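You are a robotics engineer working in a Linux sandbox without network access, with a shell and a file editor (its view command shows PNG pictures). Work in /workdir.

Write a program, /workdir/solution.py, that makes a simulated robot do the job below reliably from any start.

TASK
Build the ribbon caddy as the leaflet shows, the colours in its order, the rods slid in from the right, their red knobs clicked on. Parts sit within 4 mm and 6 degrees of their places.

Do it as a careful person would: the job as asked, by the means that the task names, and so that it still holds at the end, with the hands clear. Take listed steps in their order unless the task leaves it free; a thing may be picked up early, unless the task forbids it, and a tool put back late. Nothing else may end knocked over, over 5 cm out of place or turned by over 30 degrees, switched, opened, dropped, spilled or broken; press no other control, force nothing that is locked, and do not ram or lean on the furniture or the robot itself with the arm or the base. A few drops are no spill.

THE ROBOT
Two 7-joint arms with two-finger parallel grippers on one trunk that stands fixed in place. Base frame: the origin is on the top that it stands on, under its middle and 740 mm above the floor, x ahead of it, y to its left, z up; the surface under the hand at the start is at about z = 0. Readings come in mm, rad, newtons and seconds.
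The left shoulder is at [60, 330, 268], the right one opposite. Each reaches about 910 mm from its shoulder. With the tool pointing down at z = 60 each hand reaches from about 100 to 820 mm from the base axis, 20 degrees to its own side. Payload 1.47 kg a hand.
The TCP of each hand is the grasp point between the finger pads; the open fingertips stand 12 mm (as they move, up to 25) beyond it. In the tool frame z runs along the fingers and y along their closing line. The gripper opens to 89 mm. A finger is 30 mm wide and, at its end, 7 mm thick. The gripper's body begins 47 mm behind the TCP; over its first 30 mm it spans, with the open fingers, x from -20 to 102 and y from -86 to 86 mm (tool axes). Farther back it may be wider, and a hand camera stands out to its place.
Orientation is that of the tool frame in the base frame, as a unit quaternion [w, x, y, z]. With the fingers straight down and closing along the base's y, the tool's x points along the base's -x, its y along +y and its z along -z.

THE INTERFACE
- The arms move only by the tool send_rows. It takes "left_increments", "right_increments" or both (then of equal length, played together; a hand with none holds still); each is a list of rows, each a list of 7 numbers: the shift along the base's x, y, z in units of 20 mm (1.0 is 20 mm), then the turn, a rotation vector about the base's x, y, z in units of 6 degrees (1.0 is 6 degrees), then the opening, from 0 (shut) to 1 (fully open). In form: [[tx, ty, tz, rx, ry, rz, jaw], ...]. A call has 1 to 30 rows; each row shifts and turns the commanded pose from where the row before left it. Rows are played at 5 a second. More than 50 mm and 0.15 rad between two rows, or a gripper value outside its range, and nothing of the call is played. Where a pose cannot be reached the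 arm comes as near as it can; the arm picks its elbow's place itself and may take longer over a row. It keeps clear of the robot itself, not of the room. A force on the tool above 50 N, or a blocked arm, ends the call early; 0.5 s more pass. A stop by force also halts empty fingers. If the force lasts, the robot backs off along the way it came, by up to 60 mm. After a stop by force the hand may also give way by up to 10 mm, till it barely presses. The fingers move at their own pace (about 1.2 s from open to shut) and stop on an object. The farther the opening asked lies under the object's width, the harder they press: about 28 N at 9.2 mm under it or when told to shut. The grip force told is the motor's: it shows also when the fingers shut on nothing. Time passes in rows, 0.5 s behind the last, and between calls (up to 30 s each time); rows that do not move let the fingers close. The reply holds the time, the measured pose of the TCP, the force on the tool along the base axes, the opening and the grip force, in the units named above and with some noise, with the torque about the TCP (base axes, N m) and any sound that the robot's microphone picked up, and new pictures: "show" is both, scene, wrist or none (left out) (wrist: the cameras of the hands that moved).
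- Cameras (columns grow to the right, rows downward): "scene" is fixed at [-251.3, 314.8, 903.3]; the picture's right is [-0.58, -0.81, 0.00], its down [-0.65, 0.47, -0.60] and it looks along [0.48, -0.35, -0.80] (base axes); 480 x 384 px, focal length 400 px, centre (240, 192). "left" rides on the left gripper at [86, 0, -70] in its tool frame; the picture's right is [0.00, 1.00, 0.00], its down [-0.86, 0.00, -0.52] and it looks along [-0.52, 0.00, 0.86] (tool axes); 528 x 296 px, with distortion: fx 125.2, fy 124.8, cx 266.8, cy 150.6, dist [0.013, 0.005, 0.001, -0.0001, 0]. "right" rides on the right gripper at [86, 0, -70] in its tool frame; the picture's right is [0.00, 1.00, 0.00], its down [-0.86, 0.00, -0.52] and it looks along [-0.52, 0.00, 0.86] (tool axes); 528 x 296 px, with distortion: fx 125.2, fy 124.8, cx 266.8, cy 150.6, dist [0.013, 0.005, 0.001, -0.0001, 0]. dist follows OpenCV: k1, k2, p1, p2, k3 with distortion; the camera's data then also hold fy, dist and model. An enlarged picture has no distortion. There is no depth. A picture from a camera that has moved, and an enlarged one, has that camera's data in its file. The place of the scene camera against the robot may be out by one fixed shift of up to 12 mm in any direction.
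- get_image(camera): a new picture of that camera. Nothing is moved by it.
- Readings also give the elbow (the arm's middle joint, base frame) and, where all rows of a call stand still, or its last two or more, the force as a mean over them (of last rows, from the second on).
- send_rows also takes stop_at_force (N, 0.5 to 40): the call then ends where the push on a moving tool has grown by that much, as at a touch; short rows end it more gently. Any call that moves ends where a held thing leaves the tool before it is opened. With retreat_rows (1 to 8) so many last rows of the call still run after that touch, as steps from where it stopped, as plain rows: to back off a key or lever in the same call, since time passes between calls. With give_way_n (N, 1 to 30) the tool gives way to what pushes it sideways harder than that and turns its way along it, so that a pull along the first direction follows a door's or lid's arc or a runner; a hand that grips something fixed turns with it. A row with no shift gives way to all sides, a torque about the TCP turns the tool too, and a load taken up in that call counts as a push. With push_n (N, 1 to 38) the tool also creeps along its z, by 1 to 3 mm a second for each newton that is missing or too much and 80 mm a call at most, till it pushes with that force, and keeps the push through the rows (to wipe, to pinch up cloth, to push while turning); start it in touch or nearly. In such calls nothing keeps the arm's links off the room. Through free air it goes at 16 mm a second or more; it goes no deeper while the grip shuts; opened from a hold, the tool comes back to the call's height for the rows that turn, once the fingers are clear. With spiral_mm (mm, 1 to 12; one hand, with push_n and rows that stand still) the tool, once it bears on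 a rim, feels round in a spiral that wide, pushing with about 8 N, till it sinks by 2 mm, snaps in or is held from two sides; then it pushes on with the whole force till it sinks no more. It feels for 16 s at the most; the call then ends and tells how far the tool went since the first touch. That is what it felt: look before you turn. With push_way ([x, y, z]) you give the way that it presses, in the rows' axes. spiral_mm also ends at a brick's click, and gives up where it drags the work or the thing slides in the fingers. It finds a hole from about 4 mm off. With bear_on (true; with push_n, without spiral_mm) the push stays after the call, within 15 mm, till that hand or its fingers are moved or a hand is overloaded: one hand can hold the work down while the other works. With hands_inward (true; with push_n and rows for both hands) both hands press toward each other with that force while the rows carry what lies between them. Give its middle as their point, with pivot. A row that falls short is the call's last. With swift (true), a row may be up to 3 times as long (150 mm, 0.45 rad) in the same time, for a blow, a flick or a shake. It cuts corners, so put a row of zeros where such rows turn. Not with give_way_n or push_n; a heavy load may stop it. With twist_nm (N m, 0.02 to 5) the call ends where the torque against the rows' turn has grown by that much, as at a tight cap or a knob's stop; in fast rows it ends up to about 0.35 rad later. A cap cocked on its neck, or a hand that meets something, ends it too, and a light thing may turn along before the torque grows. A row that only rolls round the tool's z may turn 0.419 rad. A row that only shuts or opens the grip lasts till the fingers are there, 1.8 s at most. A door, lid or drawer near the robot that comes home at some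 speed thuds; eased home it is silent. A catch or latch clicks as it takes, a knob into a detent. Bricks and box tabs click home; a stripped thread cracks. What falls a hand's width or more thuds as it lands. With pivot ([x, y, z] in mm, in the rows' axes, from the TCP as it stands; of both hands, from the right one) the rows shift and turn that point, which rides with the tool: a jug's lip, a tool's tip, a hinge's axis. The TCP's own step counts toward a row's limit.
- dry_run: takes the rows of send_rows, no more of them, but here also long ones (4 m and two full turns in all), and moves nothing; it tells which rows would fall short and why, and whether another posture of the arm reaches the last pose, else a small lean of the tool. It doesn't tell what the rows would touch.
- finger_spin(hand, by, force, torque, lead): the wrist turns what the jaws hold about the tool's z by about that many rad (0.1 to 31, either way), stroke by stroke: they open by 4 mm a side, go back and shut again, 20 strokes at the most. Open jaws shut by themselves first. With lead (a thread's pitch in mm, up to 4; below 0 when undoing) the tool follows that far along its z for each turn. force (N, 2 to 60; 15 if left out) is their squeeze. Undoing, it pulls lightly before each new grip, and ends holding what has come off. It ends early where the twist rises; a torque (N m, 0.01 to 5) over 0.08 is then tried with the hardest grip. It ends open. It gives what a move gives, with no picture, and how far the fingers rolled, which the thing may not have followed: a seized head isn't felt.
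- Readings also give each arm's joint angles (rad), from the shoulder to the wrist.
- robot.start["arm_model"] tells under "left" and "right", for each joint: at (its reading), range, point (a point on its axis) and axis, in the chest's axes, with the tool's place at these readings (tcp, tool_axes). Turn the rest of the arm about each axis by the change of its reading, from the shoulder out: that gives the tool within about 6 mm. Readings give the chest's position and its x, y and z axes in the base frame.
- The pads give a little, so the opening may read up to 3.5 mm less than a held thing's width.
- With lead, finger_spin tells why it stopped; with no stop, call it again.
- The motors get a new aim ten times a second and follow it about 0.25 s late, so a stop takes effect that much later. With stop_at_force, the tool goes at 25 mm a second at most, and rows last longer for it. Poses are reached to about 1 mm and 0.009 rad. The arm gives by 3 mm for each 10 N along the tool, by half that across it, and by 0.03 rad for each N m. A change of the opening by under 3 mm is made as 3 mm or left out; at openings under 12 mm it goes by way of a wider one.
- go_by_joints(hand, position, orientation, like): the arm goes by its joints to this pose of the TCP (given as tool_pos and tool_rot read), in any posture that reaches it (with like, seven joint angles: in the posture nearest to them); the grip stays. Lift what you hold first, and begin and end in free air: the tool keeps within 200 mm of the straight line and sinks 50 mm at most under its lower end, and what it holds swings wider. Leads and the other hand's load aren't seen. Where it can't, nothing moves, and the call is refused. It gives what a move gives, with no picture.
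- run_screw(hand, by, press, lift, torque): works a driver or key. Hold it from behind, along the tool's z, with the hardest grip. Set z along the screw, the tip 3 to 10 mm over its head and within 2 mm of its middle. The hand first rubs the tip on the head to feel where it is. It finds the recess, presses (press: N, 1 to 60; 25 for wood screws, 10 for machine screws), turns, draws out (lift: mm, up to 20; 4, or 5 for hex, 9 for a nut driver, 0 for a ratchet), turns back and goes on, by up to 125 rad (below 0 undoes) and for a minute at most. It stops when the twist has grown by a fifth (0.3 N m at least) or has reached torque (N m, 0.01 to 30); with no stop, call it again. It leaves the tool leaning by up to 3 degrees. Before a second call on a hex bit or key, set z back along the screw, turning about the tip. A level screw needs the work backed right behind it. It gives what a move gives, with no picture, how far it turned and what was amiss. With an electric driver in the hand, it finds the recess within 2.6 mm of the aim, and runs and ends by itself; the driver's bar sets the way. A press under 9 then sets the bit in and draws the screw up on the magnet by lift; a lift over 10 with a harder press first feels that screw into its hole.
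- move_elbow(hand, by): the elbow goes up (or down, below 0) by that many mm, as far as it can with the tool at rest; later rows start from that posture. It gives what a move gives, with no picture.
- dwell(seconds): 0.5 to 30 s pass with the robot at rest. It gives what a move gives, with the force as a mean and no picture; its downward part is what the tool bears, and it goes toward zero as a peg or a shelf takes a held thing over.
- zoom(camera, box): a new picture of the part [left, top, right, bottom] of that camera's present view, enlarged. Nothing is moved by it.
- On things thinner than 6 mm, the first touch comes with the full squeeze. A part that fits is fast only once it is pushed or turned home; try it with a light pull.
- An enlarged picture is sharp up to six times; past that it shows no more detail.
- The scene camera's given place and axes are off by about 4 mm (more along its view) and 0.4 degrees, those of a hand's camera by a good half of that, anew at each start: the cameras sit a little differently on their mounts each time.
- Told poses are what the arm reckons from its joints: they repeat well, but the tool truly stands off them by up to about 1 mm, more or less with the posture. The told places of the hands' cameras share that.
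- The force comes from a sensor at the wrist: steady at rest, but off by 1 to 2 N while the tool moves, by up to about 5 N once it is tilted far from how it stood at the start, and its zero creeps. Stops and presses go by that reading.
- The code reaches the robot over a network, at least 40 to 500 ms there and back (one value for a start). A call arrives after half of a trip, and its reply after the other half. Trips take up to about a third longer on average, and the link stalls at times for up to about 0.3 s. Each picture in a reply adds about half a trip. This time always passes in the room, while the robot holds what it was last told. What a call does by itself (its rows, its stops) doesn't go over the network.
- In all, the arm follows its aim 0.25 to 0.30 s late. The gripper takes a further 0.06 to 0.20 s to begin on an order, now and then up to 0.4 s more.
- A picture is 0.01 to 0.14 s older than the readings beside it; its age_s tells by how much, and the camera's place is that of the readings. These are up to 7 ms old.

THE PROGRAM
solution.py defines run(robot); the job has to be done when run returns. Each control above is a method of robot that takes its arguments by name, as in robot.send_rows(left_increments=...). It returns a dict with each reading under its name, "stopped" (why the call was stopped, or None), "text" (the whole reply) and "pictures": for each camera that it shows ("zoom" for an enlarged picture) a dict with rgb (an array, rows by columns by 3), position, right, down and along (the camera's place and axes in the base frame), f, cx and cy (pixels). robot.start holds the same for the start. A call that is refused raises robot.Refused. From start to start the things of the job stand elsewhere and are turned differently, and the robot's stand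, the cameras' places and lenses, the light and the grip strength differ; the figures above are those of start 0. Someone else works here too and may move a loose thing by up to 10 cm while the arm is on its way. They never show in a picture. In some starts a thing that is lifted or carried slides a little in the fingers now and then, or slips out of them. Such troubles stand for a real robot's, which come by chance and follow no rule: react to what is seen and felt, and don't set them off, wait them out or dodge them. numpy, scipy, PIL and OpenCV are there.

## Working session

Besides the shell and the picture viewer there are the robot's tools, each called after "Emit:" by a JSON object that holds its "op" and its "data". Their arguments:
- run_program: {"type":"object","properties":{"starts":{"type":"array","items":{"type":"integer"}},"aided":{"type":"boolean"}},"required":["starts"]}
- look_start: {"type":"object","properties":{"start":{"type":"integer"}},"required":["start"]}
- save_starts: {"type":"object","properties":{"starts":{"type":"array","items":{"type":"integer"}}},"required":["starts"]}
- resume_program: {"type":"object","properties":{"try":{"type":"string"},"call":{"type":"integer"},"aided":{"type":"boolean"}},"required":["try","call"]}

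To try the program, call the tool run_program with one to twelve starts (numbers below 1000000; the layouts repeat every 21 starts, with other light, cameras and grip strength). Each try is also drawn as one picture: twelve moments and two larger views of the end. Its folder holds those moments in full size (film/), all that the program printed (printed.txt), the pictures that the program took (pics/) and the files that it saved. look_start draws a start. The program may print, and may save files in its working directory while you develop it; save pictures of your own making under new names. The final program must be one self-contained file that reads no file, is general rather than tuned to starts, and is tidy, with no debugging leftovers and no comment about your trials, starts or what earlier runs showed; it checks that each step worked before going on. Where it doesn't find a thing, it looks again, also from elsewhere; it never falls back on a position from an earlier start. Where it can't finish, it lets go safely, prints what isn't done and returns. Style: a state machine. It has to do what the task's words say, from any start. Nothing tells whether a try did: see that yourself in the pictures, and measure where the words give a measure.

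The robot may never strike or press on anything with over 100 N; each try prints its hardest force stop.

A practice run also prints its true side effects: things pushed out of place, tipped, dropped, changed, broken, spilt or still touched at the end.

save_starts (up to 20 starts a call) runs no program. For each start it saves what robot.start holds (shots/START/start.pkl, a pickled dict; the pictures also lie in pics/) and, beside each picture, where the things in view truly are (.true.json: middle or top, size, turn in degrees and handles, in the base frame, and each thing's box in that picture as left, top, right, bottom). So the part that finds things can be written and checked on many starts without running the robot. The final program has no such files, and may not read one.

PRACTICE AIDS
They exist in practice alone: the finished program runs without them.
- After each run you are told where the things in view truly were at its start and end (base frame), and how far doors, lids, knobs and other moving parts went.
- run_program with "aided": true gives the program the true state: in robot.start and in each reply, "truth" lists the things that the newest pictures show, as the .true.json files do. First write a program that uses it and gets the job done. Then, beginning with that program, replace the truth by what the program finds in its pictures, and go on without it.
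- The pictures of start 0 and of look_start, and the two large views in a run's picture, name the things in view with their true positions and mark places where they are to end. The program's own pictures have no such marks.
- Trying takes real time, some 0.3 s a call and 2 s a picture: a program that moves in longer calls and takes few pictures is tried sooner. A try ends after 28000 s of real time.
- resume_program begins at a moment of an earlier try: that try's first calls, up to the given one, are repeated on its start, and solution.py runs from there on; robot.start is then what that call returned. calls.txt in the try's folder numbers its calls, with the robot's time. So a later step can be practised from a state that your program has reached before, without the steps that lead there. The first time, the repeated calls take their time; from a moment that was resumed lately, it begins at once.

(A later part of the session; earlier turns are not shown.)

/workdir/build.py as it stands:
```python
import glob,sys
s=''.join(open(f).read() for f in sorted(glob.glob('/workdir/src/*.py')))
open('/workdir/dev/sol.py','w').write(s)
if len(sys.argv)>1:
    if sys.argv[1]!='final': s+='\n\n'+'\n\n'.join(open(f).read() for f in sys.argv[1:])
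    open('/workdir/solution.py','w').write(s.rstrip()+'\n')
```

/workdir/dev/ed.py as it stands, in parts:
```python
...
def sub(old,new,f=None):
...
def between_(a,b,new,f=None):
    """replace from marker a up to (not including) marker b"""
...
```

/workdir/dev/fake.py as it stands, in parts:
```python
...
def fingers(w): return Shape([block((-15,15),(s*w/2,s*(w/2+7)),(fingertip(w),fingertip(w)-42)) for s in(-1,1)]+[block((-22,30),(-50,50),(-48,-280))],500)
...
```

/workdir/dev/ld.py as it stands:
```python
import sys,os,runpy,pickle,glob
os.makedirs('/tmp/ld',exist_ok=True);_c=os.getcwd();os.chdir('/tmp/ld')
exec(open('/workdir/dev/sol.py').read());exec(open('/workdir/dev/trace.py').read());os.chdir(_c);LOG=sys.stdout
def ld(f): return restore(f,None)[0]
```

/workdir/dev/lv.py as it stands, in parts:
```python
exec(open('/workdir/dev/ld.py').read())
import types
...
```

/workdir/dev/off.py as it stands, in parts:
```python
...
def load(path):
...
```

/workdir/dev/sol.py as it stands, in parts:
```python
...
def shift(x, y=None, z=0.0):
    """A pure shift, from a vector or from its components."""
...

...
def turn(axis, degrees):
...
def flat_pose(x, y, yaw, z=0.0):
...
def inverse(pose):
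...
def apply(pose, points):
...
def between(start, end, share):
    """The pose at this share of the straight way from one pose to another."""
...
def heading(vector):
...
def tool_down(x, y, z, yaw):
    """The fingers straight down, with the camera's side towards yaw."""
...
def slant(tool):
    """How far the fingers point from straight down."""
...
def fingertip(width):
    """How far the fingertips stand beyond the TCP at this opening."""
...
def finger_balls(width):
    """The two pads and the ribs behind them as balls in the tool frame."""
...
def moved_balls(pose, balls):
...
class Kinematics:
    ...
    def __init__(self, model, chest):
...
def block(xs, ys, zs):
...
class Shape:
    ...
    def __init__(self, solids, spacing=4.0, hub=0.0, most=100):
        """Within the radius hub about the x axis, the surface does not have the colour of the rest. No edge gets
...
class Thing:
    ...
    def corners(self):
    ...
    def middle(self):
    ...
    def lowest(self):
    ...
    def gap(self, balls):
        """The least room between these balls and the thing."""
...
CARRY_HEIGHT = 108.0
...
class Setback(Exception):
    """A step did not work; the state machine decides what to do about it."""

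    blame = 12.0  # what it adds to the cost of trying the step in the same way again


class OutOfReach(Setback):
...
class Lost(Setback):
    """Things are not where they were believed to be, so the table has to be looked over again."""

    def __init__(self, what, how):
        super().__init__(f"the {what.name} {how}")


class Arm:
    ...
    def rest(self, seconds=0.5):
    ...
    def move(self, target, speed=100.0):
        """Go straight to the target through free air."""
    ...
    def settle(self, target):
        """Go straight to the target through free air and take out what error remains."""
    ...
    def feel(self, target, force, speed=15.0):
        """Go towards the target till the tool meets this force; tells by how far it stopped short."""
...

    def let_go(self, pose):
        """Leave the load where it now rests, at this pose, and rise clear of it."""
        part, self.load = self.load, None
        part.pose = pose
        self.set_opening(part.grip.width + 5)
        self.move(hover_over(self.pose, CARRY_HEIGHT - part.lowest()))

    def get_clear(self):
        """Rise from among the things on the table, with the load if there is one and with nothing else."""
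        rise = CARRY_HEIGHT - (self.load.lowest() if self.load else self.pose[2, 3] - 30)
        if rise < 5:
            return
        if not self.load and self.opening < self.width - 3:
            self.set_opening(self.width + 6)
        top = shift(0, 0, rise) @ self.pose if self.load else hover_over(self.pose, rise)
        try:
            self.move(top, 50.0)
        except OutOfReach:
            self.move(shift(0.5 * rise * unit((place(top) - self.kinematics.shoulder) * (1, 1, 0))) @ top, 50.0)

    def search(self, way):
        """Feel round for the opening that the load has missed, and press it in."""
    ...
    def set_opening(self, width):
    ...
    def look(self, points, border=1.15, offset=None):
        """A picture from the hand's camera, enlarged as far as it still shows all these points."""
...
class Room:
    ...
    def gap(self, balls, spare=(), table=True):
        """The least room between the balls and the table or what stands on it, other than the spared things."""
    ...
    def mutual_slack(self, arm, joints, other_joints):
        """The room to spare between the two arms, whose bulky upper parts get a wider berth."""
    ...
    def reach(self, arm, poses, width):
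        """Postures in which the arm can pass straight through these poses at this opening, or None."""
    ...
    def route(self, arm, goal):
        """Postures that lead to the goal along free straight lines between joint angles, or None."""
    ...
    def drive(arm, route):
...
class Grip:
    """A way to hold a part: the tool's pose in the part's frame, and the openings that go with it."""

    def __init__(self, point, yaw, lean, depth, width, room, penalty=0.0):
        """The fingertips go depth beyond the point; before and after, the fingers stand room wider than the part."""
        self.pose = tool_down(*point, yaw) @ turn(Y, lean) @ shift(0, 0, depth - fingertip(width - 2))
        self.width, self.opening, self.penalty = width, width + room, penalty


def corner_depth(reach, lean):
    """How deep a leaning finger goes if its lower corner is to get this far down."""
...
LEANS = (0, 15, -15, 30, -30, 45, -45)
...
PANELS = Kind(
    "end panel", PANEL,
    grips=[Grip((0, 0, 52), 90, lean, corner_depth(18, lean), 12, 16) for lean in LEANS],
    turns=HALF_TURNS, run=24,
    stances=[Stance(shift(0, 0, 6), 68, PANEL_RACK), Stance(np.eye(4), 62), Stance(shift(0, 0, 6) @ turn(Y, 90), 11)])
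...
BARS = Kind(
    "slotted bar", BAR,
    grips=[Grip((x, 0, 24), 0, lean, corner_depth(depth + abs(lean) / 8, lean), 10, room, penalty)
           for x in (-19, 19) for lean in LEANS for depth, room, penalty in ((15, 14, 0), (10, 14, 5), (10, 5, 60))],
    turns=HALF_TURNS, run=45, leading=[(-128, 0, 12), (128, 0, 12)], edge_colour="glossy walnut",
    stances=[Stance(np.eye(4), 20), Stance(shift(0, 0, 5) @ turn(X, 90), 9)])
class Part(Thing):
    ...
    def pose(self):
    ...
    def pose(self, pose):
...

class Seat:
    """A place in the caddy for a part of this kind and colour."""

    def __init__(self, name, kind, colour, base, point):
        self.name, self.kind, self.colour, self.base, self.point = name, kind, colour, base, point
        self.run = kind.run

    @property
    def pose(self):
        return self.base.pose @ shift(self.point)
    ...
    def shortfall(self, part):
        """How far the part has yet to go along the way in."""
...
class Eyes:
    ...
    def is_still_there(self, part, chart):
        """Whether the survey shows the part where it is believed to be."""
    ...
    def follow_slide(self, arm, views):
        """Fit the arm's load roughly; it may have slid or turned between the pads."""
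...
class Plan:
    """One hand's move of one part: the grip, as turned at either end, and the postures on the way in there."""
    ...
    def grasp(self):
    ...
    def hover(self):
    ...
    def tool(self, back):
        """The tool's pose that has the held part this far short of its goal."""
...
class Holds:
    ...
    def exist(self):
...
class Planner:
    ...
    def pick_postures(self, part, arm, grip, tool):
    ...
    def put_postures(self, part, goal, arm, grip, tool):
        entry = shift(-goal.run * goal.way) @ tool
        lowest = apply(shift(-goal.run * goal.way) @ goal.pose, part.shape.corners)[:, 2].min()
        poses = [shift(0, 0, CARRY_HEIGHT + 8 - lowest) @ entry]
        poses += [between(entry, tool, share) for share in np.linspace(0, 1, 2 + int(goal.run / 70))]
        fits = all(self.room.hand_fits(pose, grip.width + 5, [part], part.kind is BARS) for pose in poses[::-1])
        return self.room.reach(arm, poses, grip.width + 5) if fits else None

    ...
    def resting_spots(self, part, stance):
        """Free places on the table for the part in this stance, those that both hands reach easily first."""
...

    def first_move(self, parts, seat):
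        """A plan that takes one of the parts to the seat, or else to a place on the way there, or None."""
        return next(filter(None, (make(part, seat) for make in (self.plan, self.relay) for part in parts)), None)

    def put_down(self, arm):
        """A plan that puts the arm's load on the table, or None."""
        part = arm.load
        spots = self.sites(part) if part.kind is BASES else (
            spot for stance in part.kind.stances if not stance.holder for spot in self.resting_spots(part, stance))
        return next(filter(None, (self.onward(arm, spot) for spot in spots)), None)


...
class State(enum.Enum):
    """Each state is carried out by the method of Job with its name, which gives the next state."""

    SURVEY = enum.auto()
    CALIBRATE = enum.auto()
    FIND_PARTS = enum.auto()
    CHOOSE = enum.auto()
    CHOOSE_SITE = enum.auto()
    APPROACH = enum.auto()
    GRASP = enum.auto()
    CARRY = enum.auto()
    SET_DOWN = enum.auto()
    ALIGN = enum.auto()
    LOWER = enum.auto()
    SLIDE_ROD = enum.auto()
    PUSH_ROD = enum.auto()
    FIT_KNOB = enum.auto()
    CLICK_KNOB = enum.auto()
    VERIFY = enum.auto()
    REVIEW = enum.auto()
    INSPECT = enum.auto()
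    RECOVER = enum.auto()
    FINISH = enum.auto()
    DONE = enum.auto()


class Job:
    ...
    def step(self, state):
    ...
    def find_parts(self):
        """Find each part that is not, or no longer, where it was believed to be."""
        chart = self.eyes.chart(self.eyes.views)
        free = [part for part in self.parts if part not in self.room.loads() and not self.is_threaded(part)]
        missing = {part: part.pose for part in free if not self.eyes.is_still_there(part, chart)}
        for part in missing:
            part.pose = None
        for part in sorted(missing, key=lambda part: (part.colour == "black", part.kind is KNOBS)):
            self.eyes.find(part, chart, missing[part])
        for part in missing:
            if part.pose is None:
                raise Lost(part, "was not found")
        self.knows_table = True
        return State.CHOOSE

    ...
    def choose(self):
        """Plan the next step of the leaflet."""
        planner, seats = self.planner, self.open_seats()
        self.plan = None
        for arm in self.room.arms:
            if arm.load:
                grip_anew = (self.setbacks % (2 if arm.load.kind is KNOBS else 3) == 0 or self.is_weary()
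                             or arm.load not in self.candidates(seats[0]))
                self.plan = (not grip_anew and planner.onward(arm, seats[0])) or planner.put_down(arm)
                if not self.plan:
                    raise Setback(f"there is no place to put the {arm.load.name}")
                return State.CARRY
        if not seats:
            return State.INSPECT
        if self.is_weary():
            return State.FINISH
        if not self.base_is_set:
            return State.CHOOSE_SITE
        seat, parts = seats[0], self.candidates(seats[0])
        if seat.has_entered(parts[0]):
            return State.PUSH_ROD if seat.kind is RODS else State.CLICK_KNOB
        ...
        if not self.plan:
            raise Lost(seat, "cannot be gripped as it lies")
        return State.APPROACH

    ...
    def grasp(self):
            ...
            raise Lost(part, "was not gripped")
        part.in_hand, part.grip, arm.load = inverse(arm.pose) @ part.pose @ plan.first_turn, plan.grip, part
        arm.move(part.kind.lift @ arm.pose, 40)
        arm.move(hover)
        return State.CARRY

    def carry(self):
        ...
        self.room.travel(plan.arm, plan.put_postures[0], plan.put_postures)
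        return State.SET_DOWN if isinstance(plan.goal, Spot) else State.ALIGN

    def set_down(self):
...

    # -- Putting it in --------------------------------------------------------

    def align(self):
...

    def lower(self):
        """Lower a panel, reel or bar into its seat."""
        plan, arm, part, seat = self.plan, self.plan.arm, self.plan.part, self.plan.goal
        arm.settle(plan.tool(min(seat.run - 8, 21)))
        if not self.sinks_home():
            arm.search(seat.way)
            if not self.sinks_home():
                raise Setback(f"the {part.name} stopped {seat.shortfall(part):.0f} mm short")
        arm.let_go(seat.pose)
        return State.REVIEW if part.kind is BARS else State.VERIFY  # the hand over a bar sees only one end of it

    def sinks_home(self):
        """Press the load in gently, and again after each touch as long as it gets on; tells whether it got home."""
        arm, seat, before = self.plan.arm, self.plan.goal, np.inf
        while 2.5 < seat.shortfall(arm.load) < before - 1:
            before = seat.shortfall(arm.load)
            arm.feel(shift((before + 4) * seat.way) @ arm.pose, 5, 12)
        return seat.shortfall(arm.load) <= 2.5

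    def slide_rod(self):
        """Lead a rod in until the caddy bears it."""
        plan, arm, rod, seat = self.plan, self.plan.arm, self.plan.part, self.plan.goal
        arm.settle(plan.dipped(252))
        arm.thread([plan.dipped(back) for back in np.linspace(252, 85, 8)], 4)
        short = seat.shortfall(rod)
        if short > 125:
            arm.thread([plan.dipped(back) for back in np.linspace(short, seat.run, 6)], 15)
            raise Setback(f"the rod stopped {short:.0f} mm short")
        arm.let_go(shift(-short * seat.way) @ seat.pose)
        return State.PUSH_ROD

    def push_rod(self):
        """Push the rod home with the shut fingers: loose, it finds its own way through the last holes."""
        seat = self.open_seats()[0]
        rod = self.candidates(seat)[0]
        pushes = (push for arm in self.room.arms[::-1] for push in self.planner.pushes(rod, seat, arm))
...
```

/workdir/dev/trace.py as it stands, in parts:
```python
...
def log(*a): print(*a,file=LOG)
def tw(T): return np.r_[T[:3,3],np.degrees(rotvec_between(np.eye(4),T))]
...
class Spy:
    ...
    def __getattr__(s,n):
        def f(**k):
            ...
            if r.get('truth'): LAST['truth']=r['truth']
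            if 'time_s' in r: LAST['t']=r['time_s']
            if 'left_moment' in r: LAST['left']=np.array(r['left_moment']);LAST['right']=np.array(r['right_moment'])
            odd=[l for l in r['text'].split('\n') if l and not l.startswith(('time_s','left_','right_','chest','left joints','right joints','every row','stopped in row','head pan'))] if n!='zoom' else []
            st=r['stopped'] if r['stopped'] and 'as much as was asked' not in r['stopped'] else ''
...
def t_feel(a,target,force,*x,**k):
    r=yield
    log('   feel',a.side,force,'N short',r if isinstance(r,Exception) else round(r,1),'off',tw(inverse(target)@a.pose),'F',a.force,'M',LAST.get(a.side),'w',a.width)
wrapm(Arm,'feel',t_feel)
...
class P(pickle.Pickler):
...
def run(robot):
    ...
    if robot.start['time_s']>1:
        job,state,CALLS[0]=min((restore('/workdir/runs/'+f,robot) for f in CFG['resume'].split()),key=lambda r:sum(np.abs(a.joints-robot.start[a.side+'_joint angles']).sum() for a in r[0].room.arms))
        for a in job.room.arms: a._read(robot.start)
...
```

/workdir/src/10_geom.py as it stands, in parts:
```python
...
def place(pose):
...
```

```bash
cd /workdir && python3 - <<'EOF'
exec(open('/workdir/dev/ed.py').read())
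sub("""            if 'time_s' in r: LAST['t']=r['time_s']
""","""            if 'time_s' in r: LAST['t']=r['time_s']
            if 'left_moment' in r: LAST['left']=np.array(r['left_moment']);LAST['right']=np.array(r['right_moment'])
""",'/workdir/dev/trace.py')
sub("""'F',a.force,'w',a.width)""","""'F',a.force,'M',LAST.get(a.side),'w',a.width)""",'/workdir/dev/trace.py')
EOF
cat > dev/x20.py <<'EOF'
def hook(job,robot):
    job.step(State.ALIGN)
    plan=job.plan;a=plan.arm;seat=plan.goal
    def st(n): log(n,'short %.1f'%seat.shortfall(plan.part),'rel',tw(inverse(seat.pose@plan.last_turn)@plan.part.pose),'F',a.force,'M',LAST[a.side])
    def pic(n):
        p=apply(a.pose,block((-25,25),(-30,30),(0,40)))
        for b in (a,a.other): cv2.imwrite('z_%s_%s.png'%(n,b.side),b.look(p,1.0).rgb[...,::-1])
    a.settle(plan.tool(21));a.rest(1);st('top');pic('top')
    for k in range(4):
        a.feel(shift((seat.shortfall(plan.part)+4)*seat.way)@a.pose,5,12);a.rest(1);st('feel')
    pic('low')
    raise SystemExit
EOF
python3 build.py dev/trace.py dev/x20.py
```

```text
(no output)
```

Emit:
{"op": "resume_program", "data": {"try": "044_start68", "call": 663, "aided": true}}

```text
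start 68: the program ran to its end; ended at 1311 s after 25 calls; force stops 0; side effects: rc guide0 is still touched; rc reel white is still touched; picture: runs/046_start68/film.png
truly, at the start (base frame, mm): caddy base middle [251.0, 76.0, 20.0], turned 109.0 degrees; end panel middle [215.0, -158.0, 40.0], turned 10.0 degrees; slotted bar middle [441.0, 339.0, 12.0], turned -91.0 degrees; end panel middle [223.0, -205.0, 40.0], turned 10.0 degrees; slotted bar middle [470.0, 360.0, 12.0], turned -90.0 degrees; satin ribbon reel middle [341.0, 406.0, 31.0], turned -175.0 degrees; satin ribbon reel middle [207.0, 363.0, 31.0], turned -174.0 degrees; satin ribbon reel middle [349.0, 318.0, 31.0], turned -175.0 degrees; satin ribbon reel middle [198.0, 450.0, 31.0], turned -174.0 degrees; satin ribbon reel middle [333.0, 493.0, 31.0], turned -175.0 degrees; satin ribbon reel middle [211.0, 319.0, 31.0], turned -174.0 degrees; satin ribbon reel middle [345.0, 362.0, 31.0], turned -175.0 degrees; satin ribbon reel middle [202.0, 406.0, 31.0], turned -174.0 degrees; satin ribbon reel middle [337.0, 449.0, 31.0], turned -175.0 degrees; satin ribbon reel middle [216.0, 275.0, 31.0], turned -174.0 degrees; reel rod middle [464.0, -187.0, 17.0], turned -167.0 degrees
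truly, at the end (base frame, mm): caddy base middle [294.0, 49.0, 20.0], turned -90.0 degrees; end panel middle [295.0, 158.0, 46.0], turned -1.0 degrees; slotted bar middle [375.0, 48.0, 51.0], turned -91.0 degrees; end panel middle [294.0, -60.0, 46.0], turned 179.0 degrees; slotted bar middle [471.0, 360.0, 12.0], turned -90.0 degrees; satin ribbon reel middle [256.0, 125.0, 51.0], turned 0.0 degrees; satin ribbon reel middle [256.0, 89.0, 51.0], turned 180.0 degrees; satin ribbon reel middle [255.0, 51.0, 51.0], turned 180.0 degrees; satin ribbon reel middle [255.0, 11.0, 51.0], turned 0.0 degrees; satin ribbon reel middle [255.0, -27.0, 51.0], turned 0.0 degrees; satin ribbon reel middle [334.0, 125.0, 51.0], turned 0.0 degrees; satin ribbon reel middle [334.0, 88.0, 51.0], turned 0.0 degrees; satin ribbon reel middle [333.0, 50.0, 51.0], turned 0.0 degrees; satin ribbon reel middle [332.0, 10.0, 52.0], turned -172.0 degrees; satin ribbon reel middle [333.0, -28.0, 51.0], turned 0.0 degrees; reel rod middle [333.0, 46.0, 52.0], turned 180.0 degrees
```

```bash
cd /workdir; R=$(ls -d runs/*_start68 | tail -1); echo $R; cut -c1-200 $R/log.txt; python3 mont.py /tmp/m.png 2 1.7 $R/z_top_left.png $R/z_top_right.png $R/z_low_left.png $R/z_low_right.png
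```

```text
runs/046_start68
   confirm base 0.89 fill 0.70 [-0.26 -1.76 -0.04 -0.    0.    0.11] d 1
   feel left 6 N short 0.1 off [-1.04  0.08  0.2  -0.04 -0.12 -0.04] F [0.6 0.  0.5] M [-0.03  0.13  0.09] w 10.1
   measure base 0.91 [-0.45  1.52  0.18 -0.13 -0.13 -0.14] part 0.93 fill 0.61 [-0.31  0.1   0.77  0.02  0.02 -0.05] rel [-1.68 79.61 74.86] lean [-0.  -0.1] d [2, 3]
top short 21.8 rel [ 0.21  0.05 21.81  0.11  0.1  -0.07] F [ 0.8 -0.1  0.5] M [-0.01  0.15  0.09]
   feel left 5 N short 16.6 off [ -4.23  -1.27 -16.06  -0.01  -0.01  -0.08] F [2.  0.3 1.8] M [-0.02  0.12  0.07] w 10.1
feel short 13.1 rel [ 0.4   0.45 13.11  0.11  0.1  -0.07] F [2.9 1.  2.6] M [0.01 0.14 0.07]
   feel left 5 N short 15.9 off [ -4.04  -0.37 -15.39   0.     0.     0.  ] F [2.9 1.  2.2] M [-0.02  0.18  0.09] w 10.1
feel short 12.3 rel [ 0.39  0.32 12.31  0.12  0.11  0.01] F [3.2 1.  2.2] M [0.   0.14 0.09]
   feel left 5 N short 15.0 off [ -3.92  -1.27 -14.49   0.01   0.01   0.08] F [2.7 0.9 2. ] M [-0.01  0.09  0.05] w 10.1
feel short 11.4 rel [ 0.39  1.25 11.41  0.28  0.11 -0.01] F [3.5 1.  3.2] M [-0.01  0.13  0.07]
   feel left 5 N short 14.5 off [ -3.59  -0.61 -14.06  -0.05   0.25   0.25] F [3.6 1.1 3. ] M [-0.03  0.16  0.05] w 10.1
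feel short 11.7 rel [ 0.32  1.03 11.67  0.25 -0.22 -0.26] F [3.8 0.4 3.7] M [-0.05  0.16  0.09]
```

View /tmp/m.png

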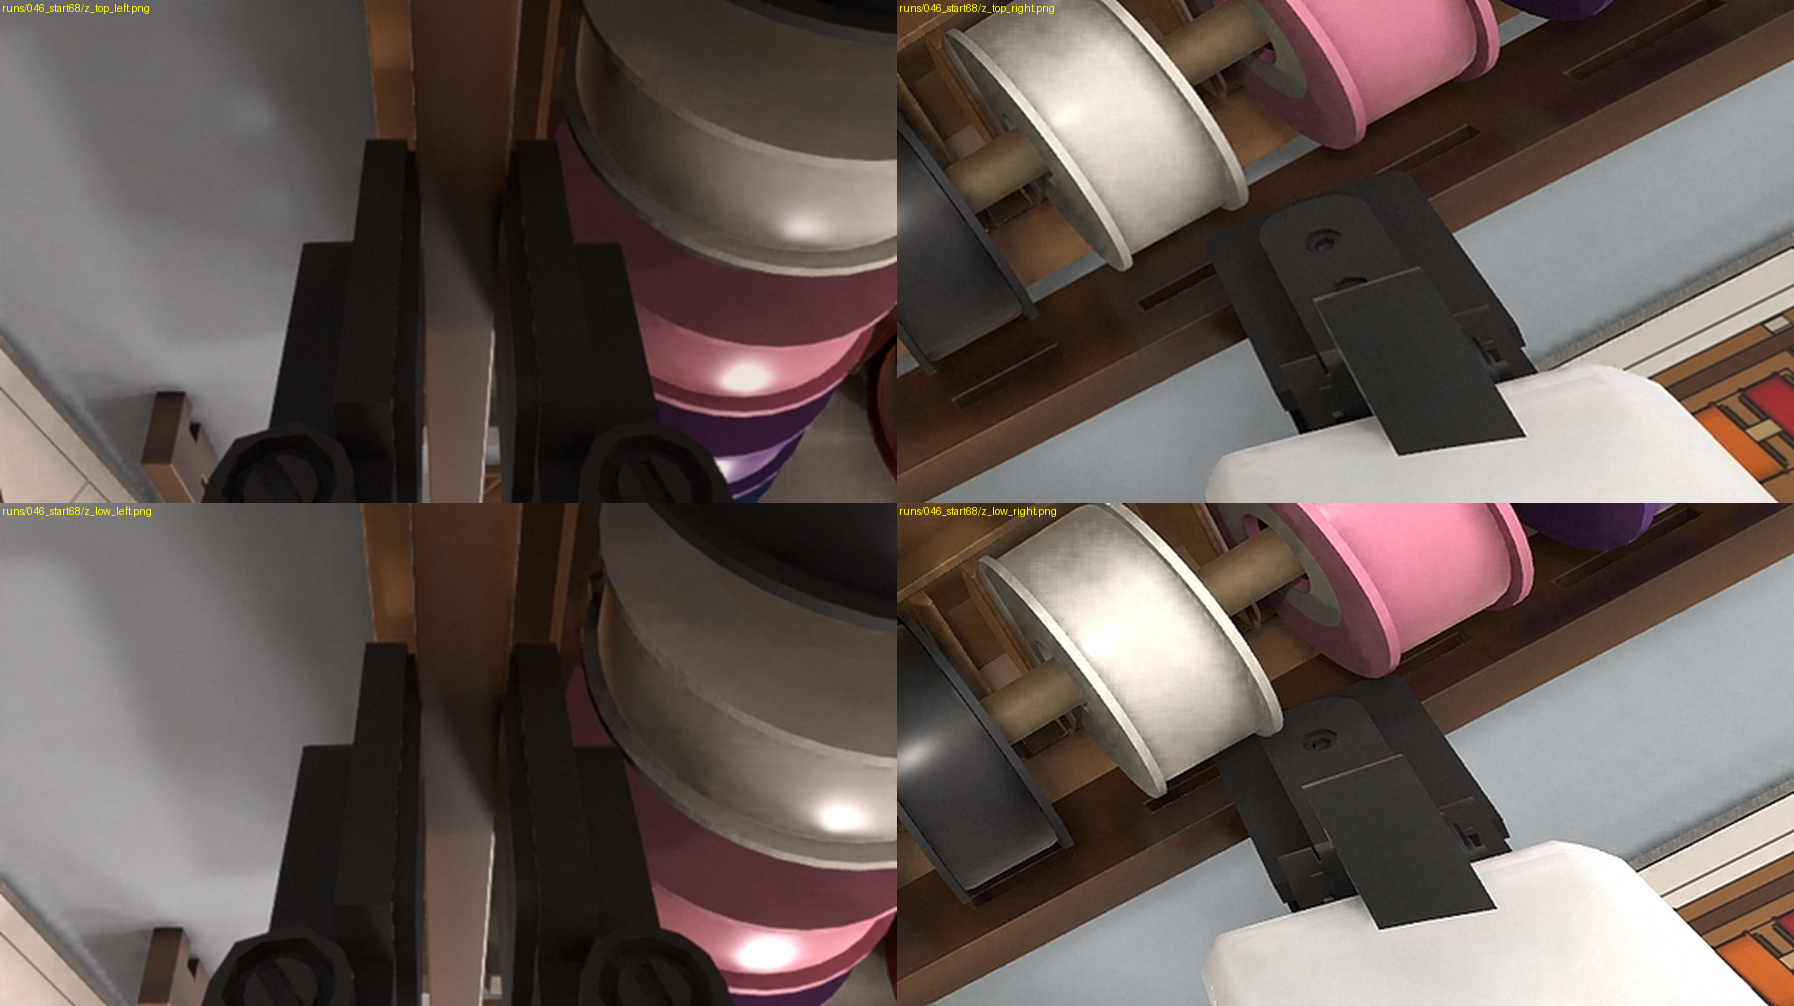

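```bash
cd /workdir && cat > /tmp/e8.py <<'EOF'
exec(open('/workdir/dev/ed.py').read())
between_('''    def lower(self):''','''    def slide_rod(self):''','''    def lower(self):
        """Lower a panel, reel or bar into its seat."""
        plan, arm, part, seat = self.plan, self.plan.arm, self.plan.part, self.plan.goal
        if part.kind is BARS:
            self.pass_reels()
        else:
            arm.settle(plan.tool(min(seat.run - 8, 21)))
        if not self.sinks_to(-4):
            arm.search(seat.way)
            if not self.sinks_to(-4):
                raise Setback(f"the {part.name} stopped {seat.shortfall(part):.0f} mm short")
        arm.let_go(seat.pose)
        return State.REVIEW if part.kind is BARS else State.VERIFY  # the hand over a bar sees only one end of it

    def pass_reels(self):
        """Take the finger behind a bar down midway between two reels, where it just fits; then line the bar up."""
        plan, arm, seat = self.plan, self.plan.arm, self.plan.goal
        off_middle = place(seat.pose @ plan.last_turn @ plan.grip.pose) - place(plan.tool(0))
        aside = seat.pose[:3, 0] * (off_middle @ seat.pose[:3, 0])
        arm.settle(shift(aside) @ plan.tool(21))
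        self.sinks_to(10.5)
        arm.feel(shift(-aside) @ arm.pose, 5, 12)

    def sinks_to(self, short):
        """Press the load gently towards this shortfall, and again after each touch as long as it gets on.

        Tells whether it is home.
        """
        arm, seat, before = self.plan.arm, self.plan.goal, np.inf
        while max(short, 0) + 2.5 < seat.shortfall(arm.load) < before - 1:
            before = seat.shortfall(arm.load)
            arm.feel(shift((before - short) * seat.way) @ arm.pose, 5, 12)
        return seat.shortfall(arm.load) <= 2.5

''')
sub('''           for x in (-19, 19) for lean in LEANS for depth, room, penalty in ((15, 14, 0), (10, 14, 5), (10, 5, 60))],''',
'''           for leans, depth, room, penalty in (((0,), 15, 14, 0), (LEANS, 10, 14, 5), (LEANS, 10, 5, 60))
           for lean in leans for x in (-19, 19)],''')
sub('''corner_depth(depth + abs(lean) / 8, lean), 10, room, penalty)''','''corner_depth(depth + abs(lean) / 8, lean), 10, room, penalty + 2 * abs(lean))''')
sub('''        super().__init__(f"the {what.name} {how}")
''','''        super().__init__(f"the {what.name} {how}")
        self.doubted = what
''')
sub('''    blame = 12.0  # what it adds to the cost of trying the step in the same way again
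''','''    blame = 12.0  # what it adds to the cost of trying the step in the same way again
    doubted = None
''')
EOF
python3 /tmp/e8.py; sed -n 24,100p src/10_geom.py
```

```text
    pose = np.eye(4)
    pose[:3, 3] = x if y is None else (x, y, z)
    return pose


def spin(rotvec):
    """A pure turn, from a rotation vector in rad."""
    pose = np.eye(4)
    pose[:3, :3] = cv2.Rodrigues(np.asarray(rotvec, float))[0]
    return pose


def turn(axis, degrees):
    return spin(axis * np.radians(degrees))


def flat_pose(x, y, yaw, z=0.0):
    return shift(x, y, z) @ turn(Z, yaw)


def inverse(pose):
    back = np.eye(4)
    back[:3, :3] = pose[:3, :3].T
    back[:3, 3] = -pose[:3, :3].T @ pose[:3, 3]
    return back


def apply(pose, points):
    return np.asarray(points, float) @ pose[:3, :3].T + pose[:3, 3]


def place(pose):
    return pose[:3, 3].copy()


def rotvec_between(start, end):
    """The turn from one pose to another, about the base axes, in rad."""
    return Rotation.from_matrix(end[:3, :3] @ start[:3, :3].T).as_rotvec()


def angle_between(start, end):
    return np.degrees(np.linalg.norm(rotvec_between(start, end)))


def distance(start, end):
    return np.linalg.norm(end[:3, 3] - start[:3, 3])


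def between(start, end, share):
    """The pose at this share of the straight way from one pose to another."""
    pose = spin(share * rotvec_between(start, end)) @ start
    pose[:3, 3] = place(start) + share * (place(end) - place(start))
    return pose


def heading(vector):
    return np.degrees(np.arctan2(vector[1], vector[0]))


def wrap(degrees, period=360.0):
    return (degrees + period / 2) % period - period / 2


def unit(vector):
    vector = np.asarray(vector, float)
    return vector / np.maximum(np.linalg.norm(vector, axis=-1, keepdims=True), 1e-9)


def tool_down(x, y, z, yaw):
    """The fingers straight down, with the camera's side towards yaw."""
    return flat_pose(x, y, yaw, z) @ turn(X, 180)


def slant(tool):
    """How far the fingers point from straight down."""
    return np.degrees(np.arccos(np.clip(-tool[2, 2], -1, 1)))
```

```bash
cd /workdir && grep -n "doubted" src/*.py; grep -n -A7 "^BARS" src/60_parts.py; grep -n "def pass_reels\|def sinks_to\|is_tight" src/*.py
```

```text
src/50_arm.py:19:    doubted = None
src/50_arm.py:40:        self.doubted = what
81:BARS = Kind(
82-    "slotted bar", BAR,
83-    grips=[Grip((x, 0, 24), 0, lean, corner_depth(depth + abs(lean) / 8, lean), 10, room, penalty + 2 * abs(lean))
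84-           for leans, depth, room, penalty in (((0,), 15, 14, 0), (LEANS, 10, 14, 5), (LEANS, 10, 5, 60))
85-           for lean in leans for x in (-19, 19)],
86-    turns=HALF_TURNS, run=45, leading=[(-128, 0, 12), (128, 0, 12)], edge_colour="glossy walnut",
87-    stances=[Stance(np.eye(4), 20), Stance(shift(0, 0, 5) @ turn(X, 90), 9)])
88-
src/70_plan.py:91:            is_tight = grip.opening <= grip.width + 5
src/70_plan.py:92:            fits = all(self.room.hand_fits(pose, grip.opening, [part], is_tight) for pose in poses[::-1])
src/80_job.py:250:    def pass_reels(self):
src/80_job.py:259:    def sinks_to(self, short):
```

```bash
cd /workdir && cat > /tmp/e9.py <<'EOF'
exec(open('/workdir/dev/ed.py').read())
# doubted parts are sought afresh
sub('''        missing = {part: part.pose for part in free if not self.eyes.is_still_there(part, chart)}
''','''        doubted = self.setback and self.setback.doubted
        missing = {part: part.pose for part in free if part is doubted or not self.eyes.is_still_there(part, chart)}
''')
sub('raise Lost(seat, "cannot be gripped as it lies")','raise Lost(parts[0], "cannot be gripped as it lies")')
sub('''    def __init__(self, what, how):
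        super().__init__(f"the {what.name} {how}")
        self.doubted = what
''','''    def __init__(self, part, how):
        super().__init__(f"the {part.name} {how}")
        self.doubted = part
''')
sub("is_tight = grip.opening <= grip.width + 5\n","is_tight = grip.opening <= grip.width + 5 and part.lowest() > 20  # a bar beside the reels\n")
# hand-over
sub('''    def __init__(self, point, yaw, lean, depth, width, room, penalty=0.0):
        """The fingertips go depth beyond the point; before and after, the fingers stand room wider than the part."""
        self.pose = tool_down(*point, yaw) @ turn(Y, lean) @ shift(0, 0, depth - fingertip(width - 2))
''','''    def __init__(self, point, yaw, lean, depth, width, room, penalty=0.0, roll=0.0):
        """The fingertips go depth beyond the point; before and after, the fingers stand room wider than the part."""
        self.pose = tool_down(*point, yaw) @ turn(X, roll) @ turn(Y, lean) @ shift(0, 0, depth - fingertip(width - 2))
''')
sub('''corner_depth(18, lean), 12, 16) for lean in LEANS],''','''corner_depth(18, lean), 12, 16) for lean in LEANS]
    + [Grip((0, y, 22), yaw, 0, 4.5, 19.5, 10, roll=90) for y in (-93, 93) for yaw in (90, -90)],''')
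sub('''           for lean in leans for x in (-19, 19)],''','''           for lean in leans for x in (-19, 19)]
    + [Grip((x, 0, 12), yaw, 0, 3.5, 24, 10, roll=90) for x in (-75, 75) for yaw in (0, 180)],''')
sub('''class Seat:
''','''class Meeting(Spot):
    """A place in the air where one hand holds a part out, with the other hand's plan for taking it."""

    taking = None


class Seat:
''')
between_('''    def first_move(self''','''    def put_down(self''','''    def hand_over(self, part):
        """A plan that lifts a part that has fallen flat and holds it out, half upright, to the other hand; or None."""
        picks, half_upright = self.picks(part), between(np.eye(4), part.kind.stances[-1].pose, 0.5)
        for yaw in range(0, 360, 30) if part.kind in (PANELS, BARS) and picks.exist() else ():
            offer = self.plan(part, Meeting(flat_pose(360, 0, yaw, 160) @ half_upright), picks=picks)
            if offer:
                offer.goal.taking = self.taking(offer)
                if offer.goal.taking:
                    return offer
        return None

    def taking(self, offer):
        """A plan for the other hand to take from its top what is held out as this plan has it, or None."""
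        part, arm, room = offer.part, offer.arm.other, self.room
        for grip, (k, one) in itertools.product(part.kind.grips, enumerate(part.kind.turns)):
            tool = offer.goal.pose @ offer.last_turn @ one @ grip.pose
            poses = [tool @ shift(0, 0, -back) for back in (120, 60, 0)]
            postures = slant(grip.pose) < 1 and room.reach(arm, poses, grip.opening)
            if postures and all(room.mutual_slack(arm, joints, offer.put_postures[-1]) > 0 for joints in postures):
                return Plan(part, offer.goal, arm, grip, (k, k), (postures, None))
        return None

    def first_move(self, parts, seat):
        """A plan that takes one of the parts to the seat, or else to a place on the way there, or None."""
        plans = (make(part, seat) for make in (self.plan, self.relay) for part in parts)
        return next(filter(None, itertools.chain(plans, map(self.hand_over, parts))), None)

''')
sub("poses = [shift(0, 0, CARRY_HEIGHT + 8 - lowest) @ entry]","poses = [shift(0, 0, max(CARRY_HEIGHT + 8 - lowest, 0)) @ entry]")
sub('''    SET_DOWN = enum.auto()
''','''    SET_DOWN = enum.auto()
    HAND_OVER = enum.auto()
''')
sub('''        part.in_hand, part.grip, arm.load = inverse(arm.pose) @ part.pose @ plan.first_turn, plan.grip, part
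        arm.move(part.kind.lift @ arm.pose, 40)
        arm.move(hover)
        return State.CARRY
''','''        arm.take(part, plan.grip, plan.first_turn)
        arm.move(part.kind.lift @ arm.pose, 40)
        arm.move(hover)
        return State.CARRY if plan.put_postures else State.CHOOSE
''')
sub('''        return State.SET_DOWN if isinstance(plan.goal, Spot) else State.ALIGN
''','''        return {Spot: State.SET_DOWN, Meeting: State.HAND_OVER, Seat: State.ALIGN}[type(plan.goal)]
''')
sub('''    # -- Putting it in ---''','''    def hand_over(self):
        """Bring the other hand before the load that is held out, and see how that lies in the fingers."""
        self.plan = plan = self.plan.goal.taking
        arm, part = plan.arm, plan.part
        self.room.drive(arm, self.room.route(arm, plan.pick_postures[0]))
        arm.set_opening(plan.grip.opening)
        arm.move(between(plan.hover(), plan.grasp(), 0.5))
        self.eyes.follow_slide(arm.other, [hand.look(part.corners()) for hand in self.room.arms])
        part.in_hand = inverse(arm.other.pose) @ part.pose
        return State.GRASP

    # -- Putting it in ---''')
sub('''    def let_go(self, pose):''','''    def take(self, part, grip, part_turn):
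        """Make the part between the shut fingers the load; the other hand, if it holds it too, lets go."""
        part.in_hand, part.grip, self.load = inverse(self.pose) @ part.pose @ part_turn, grip, part
        if self.other.load is part:
            self.other.load = None
            self.other.get_clear()

    def let_go(self, pose):''')
sub('''        """Rise from among the things on the table, with the load if there is one and with nothing else."""
        rise = CARRY_HEIGHT - (self.load.lowest() if self.load else self.pose[2, 3] - 30)
''','''        """Rise from among the things on the table, or from what the other hand holds, with nothing but the load."""
        rise = CARRY_HEIGHT - (self.load.lowest() if self.load else self.pose[2, 3] - 30)
        if self.other.load and self.other.load.gap(moved_balls(self.pose, finger_balls(self.width))) < 40:
            rise = max(rise, 60)
''')
EOF
python3 /tmp/e9.py; python3 build.py; cat > /tmp/t4.py <<'EOF'
exec(open('/workdir/dev/ld.py').read())
import time
for f in ('044_start63','044_start75'):
  fs=sorted(glob.glob('/workdir/runs/'+f+'/s*_CHOOSE.pkl'))
  job=ld(fs[1]);P=job.planner
  print([a.width for a in job.room.arms])
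  for i in (0,16):
    part=job.parts[i];old=part.pose
    sp=P.resting_spots(part,part.kind.stances[-1])
    for s in sp[::8]:
        part.pose=s.pose;t0=time.process_time()
        p=P.first_move([part],job.seats[i]);t=p and p.goal.taking
        print(part.name,part.middle().round(),'%.0fs'%(time.process_time()-t0),p and (p.arm.side,part.kind.grips.index(p.grip),round(heading(p.goal.pose[:3,0])),p.put_postures[-1],t.pick_postures[-1],round(job.room.mutual_slack(t.arm,t.pick_postures[-1],p.put_postures[-1]))))
    part.pose=old
EOF
python3 /tmp/t4.py
```

```text
[88.9, 57.6]
end panel [240. 320.   6.] 0s None
end panel [270. 350.   6.] 18s ('left', 8, 180, array([0.46, 0.31, 0.  , 1.81, 0.32, 1.74, 1.96]), array([ 1.19, -0.28,  0.  ,  2.57, -1.07,  0.85, -2.78]), 25)
end panel [240. 350.   6.] 0s None
end panel [420. 380.   6.] 18s ('left', 8, 180, array([0.46, 0.31, 0.  , 1.81, 0.32, 1.74, 1.96]), array([ 1.19, -0.28,  0.  ,  2.57, -1.07,  0.85, -2.78]), 25)
end panel [210. 290.   6.] 18s ('right', 8, 30, array([ 0.97, -0.25,  0.  ,  2.76,  1.27, -0.32,  0.64]), array([0.43, 0.3 , 0.  , 1.82, 0.61, 1.55, 2.34]), 25)
slotted bar [390. 350.   5.] 43s ('left', 30, 0, array([ 0.51, -0.02,  0.  ,  2.36,  1.16,  0.74,  2.77]), array([ 0.62, -0.32,  0.  ,  2.66,  1.21,  0.66,  2.81]), 4)
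slotted bar [360. 320.   5.] 41s ('left', 30, 0, array([ 0.51, -0.02,  0.  ,  2.36,  1.16,  0.74,  2.77]), array([ 0.62, -0.32,  0.  ,  2.66,  1.21,  0.66,  2.81]), 4)
slotted bar [240. 350.   5.] 51s ('left', 30, 0, array([ 0.51, -0.02,  0.  ,  2.36,  1.16,  0.74,  2.77]), array([ 0.62, -0.32,  0.  ,  2.66,  1.21,  0.66,  2.81]), 4)
slotted bar [210. 350.   5.] 1s None
slotted bar [180. 320.   5.] 1s None
[88.9, 57.6]
end panel [ 150. -400.    6.] 0s None
slotted bar [ 210. -370.    5.] 1s None
```

```bash
cd /workdir && ls && cat dev/cfg.txt && wc -l src/*.py
```

```text
build.py
dev
mont.py
pics
runs
shots
solution.py
src
start0
dict(resume='044_start68/s0663_ALIGN.pkl')
   101 src/10_geom.py
   152 src/20_kin.py
   160 src/30_shapes.py
   295 src/40_view.py
   133 src/45_find.py
   243 src/50_arm.py
   151 src/55_room.py
   175 src/60_parts.py
   273 src/65_eyes.py
   263 src/70_plan.py
   431 src/80_job.py
  2377 total
```

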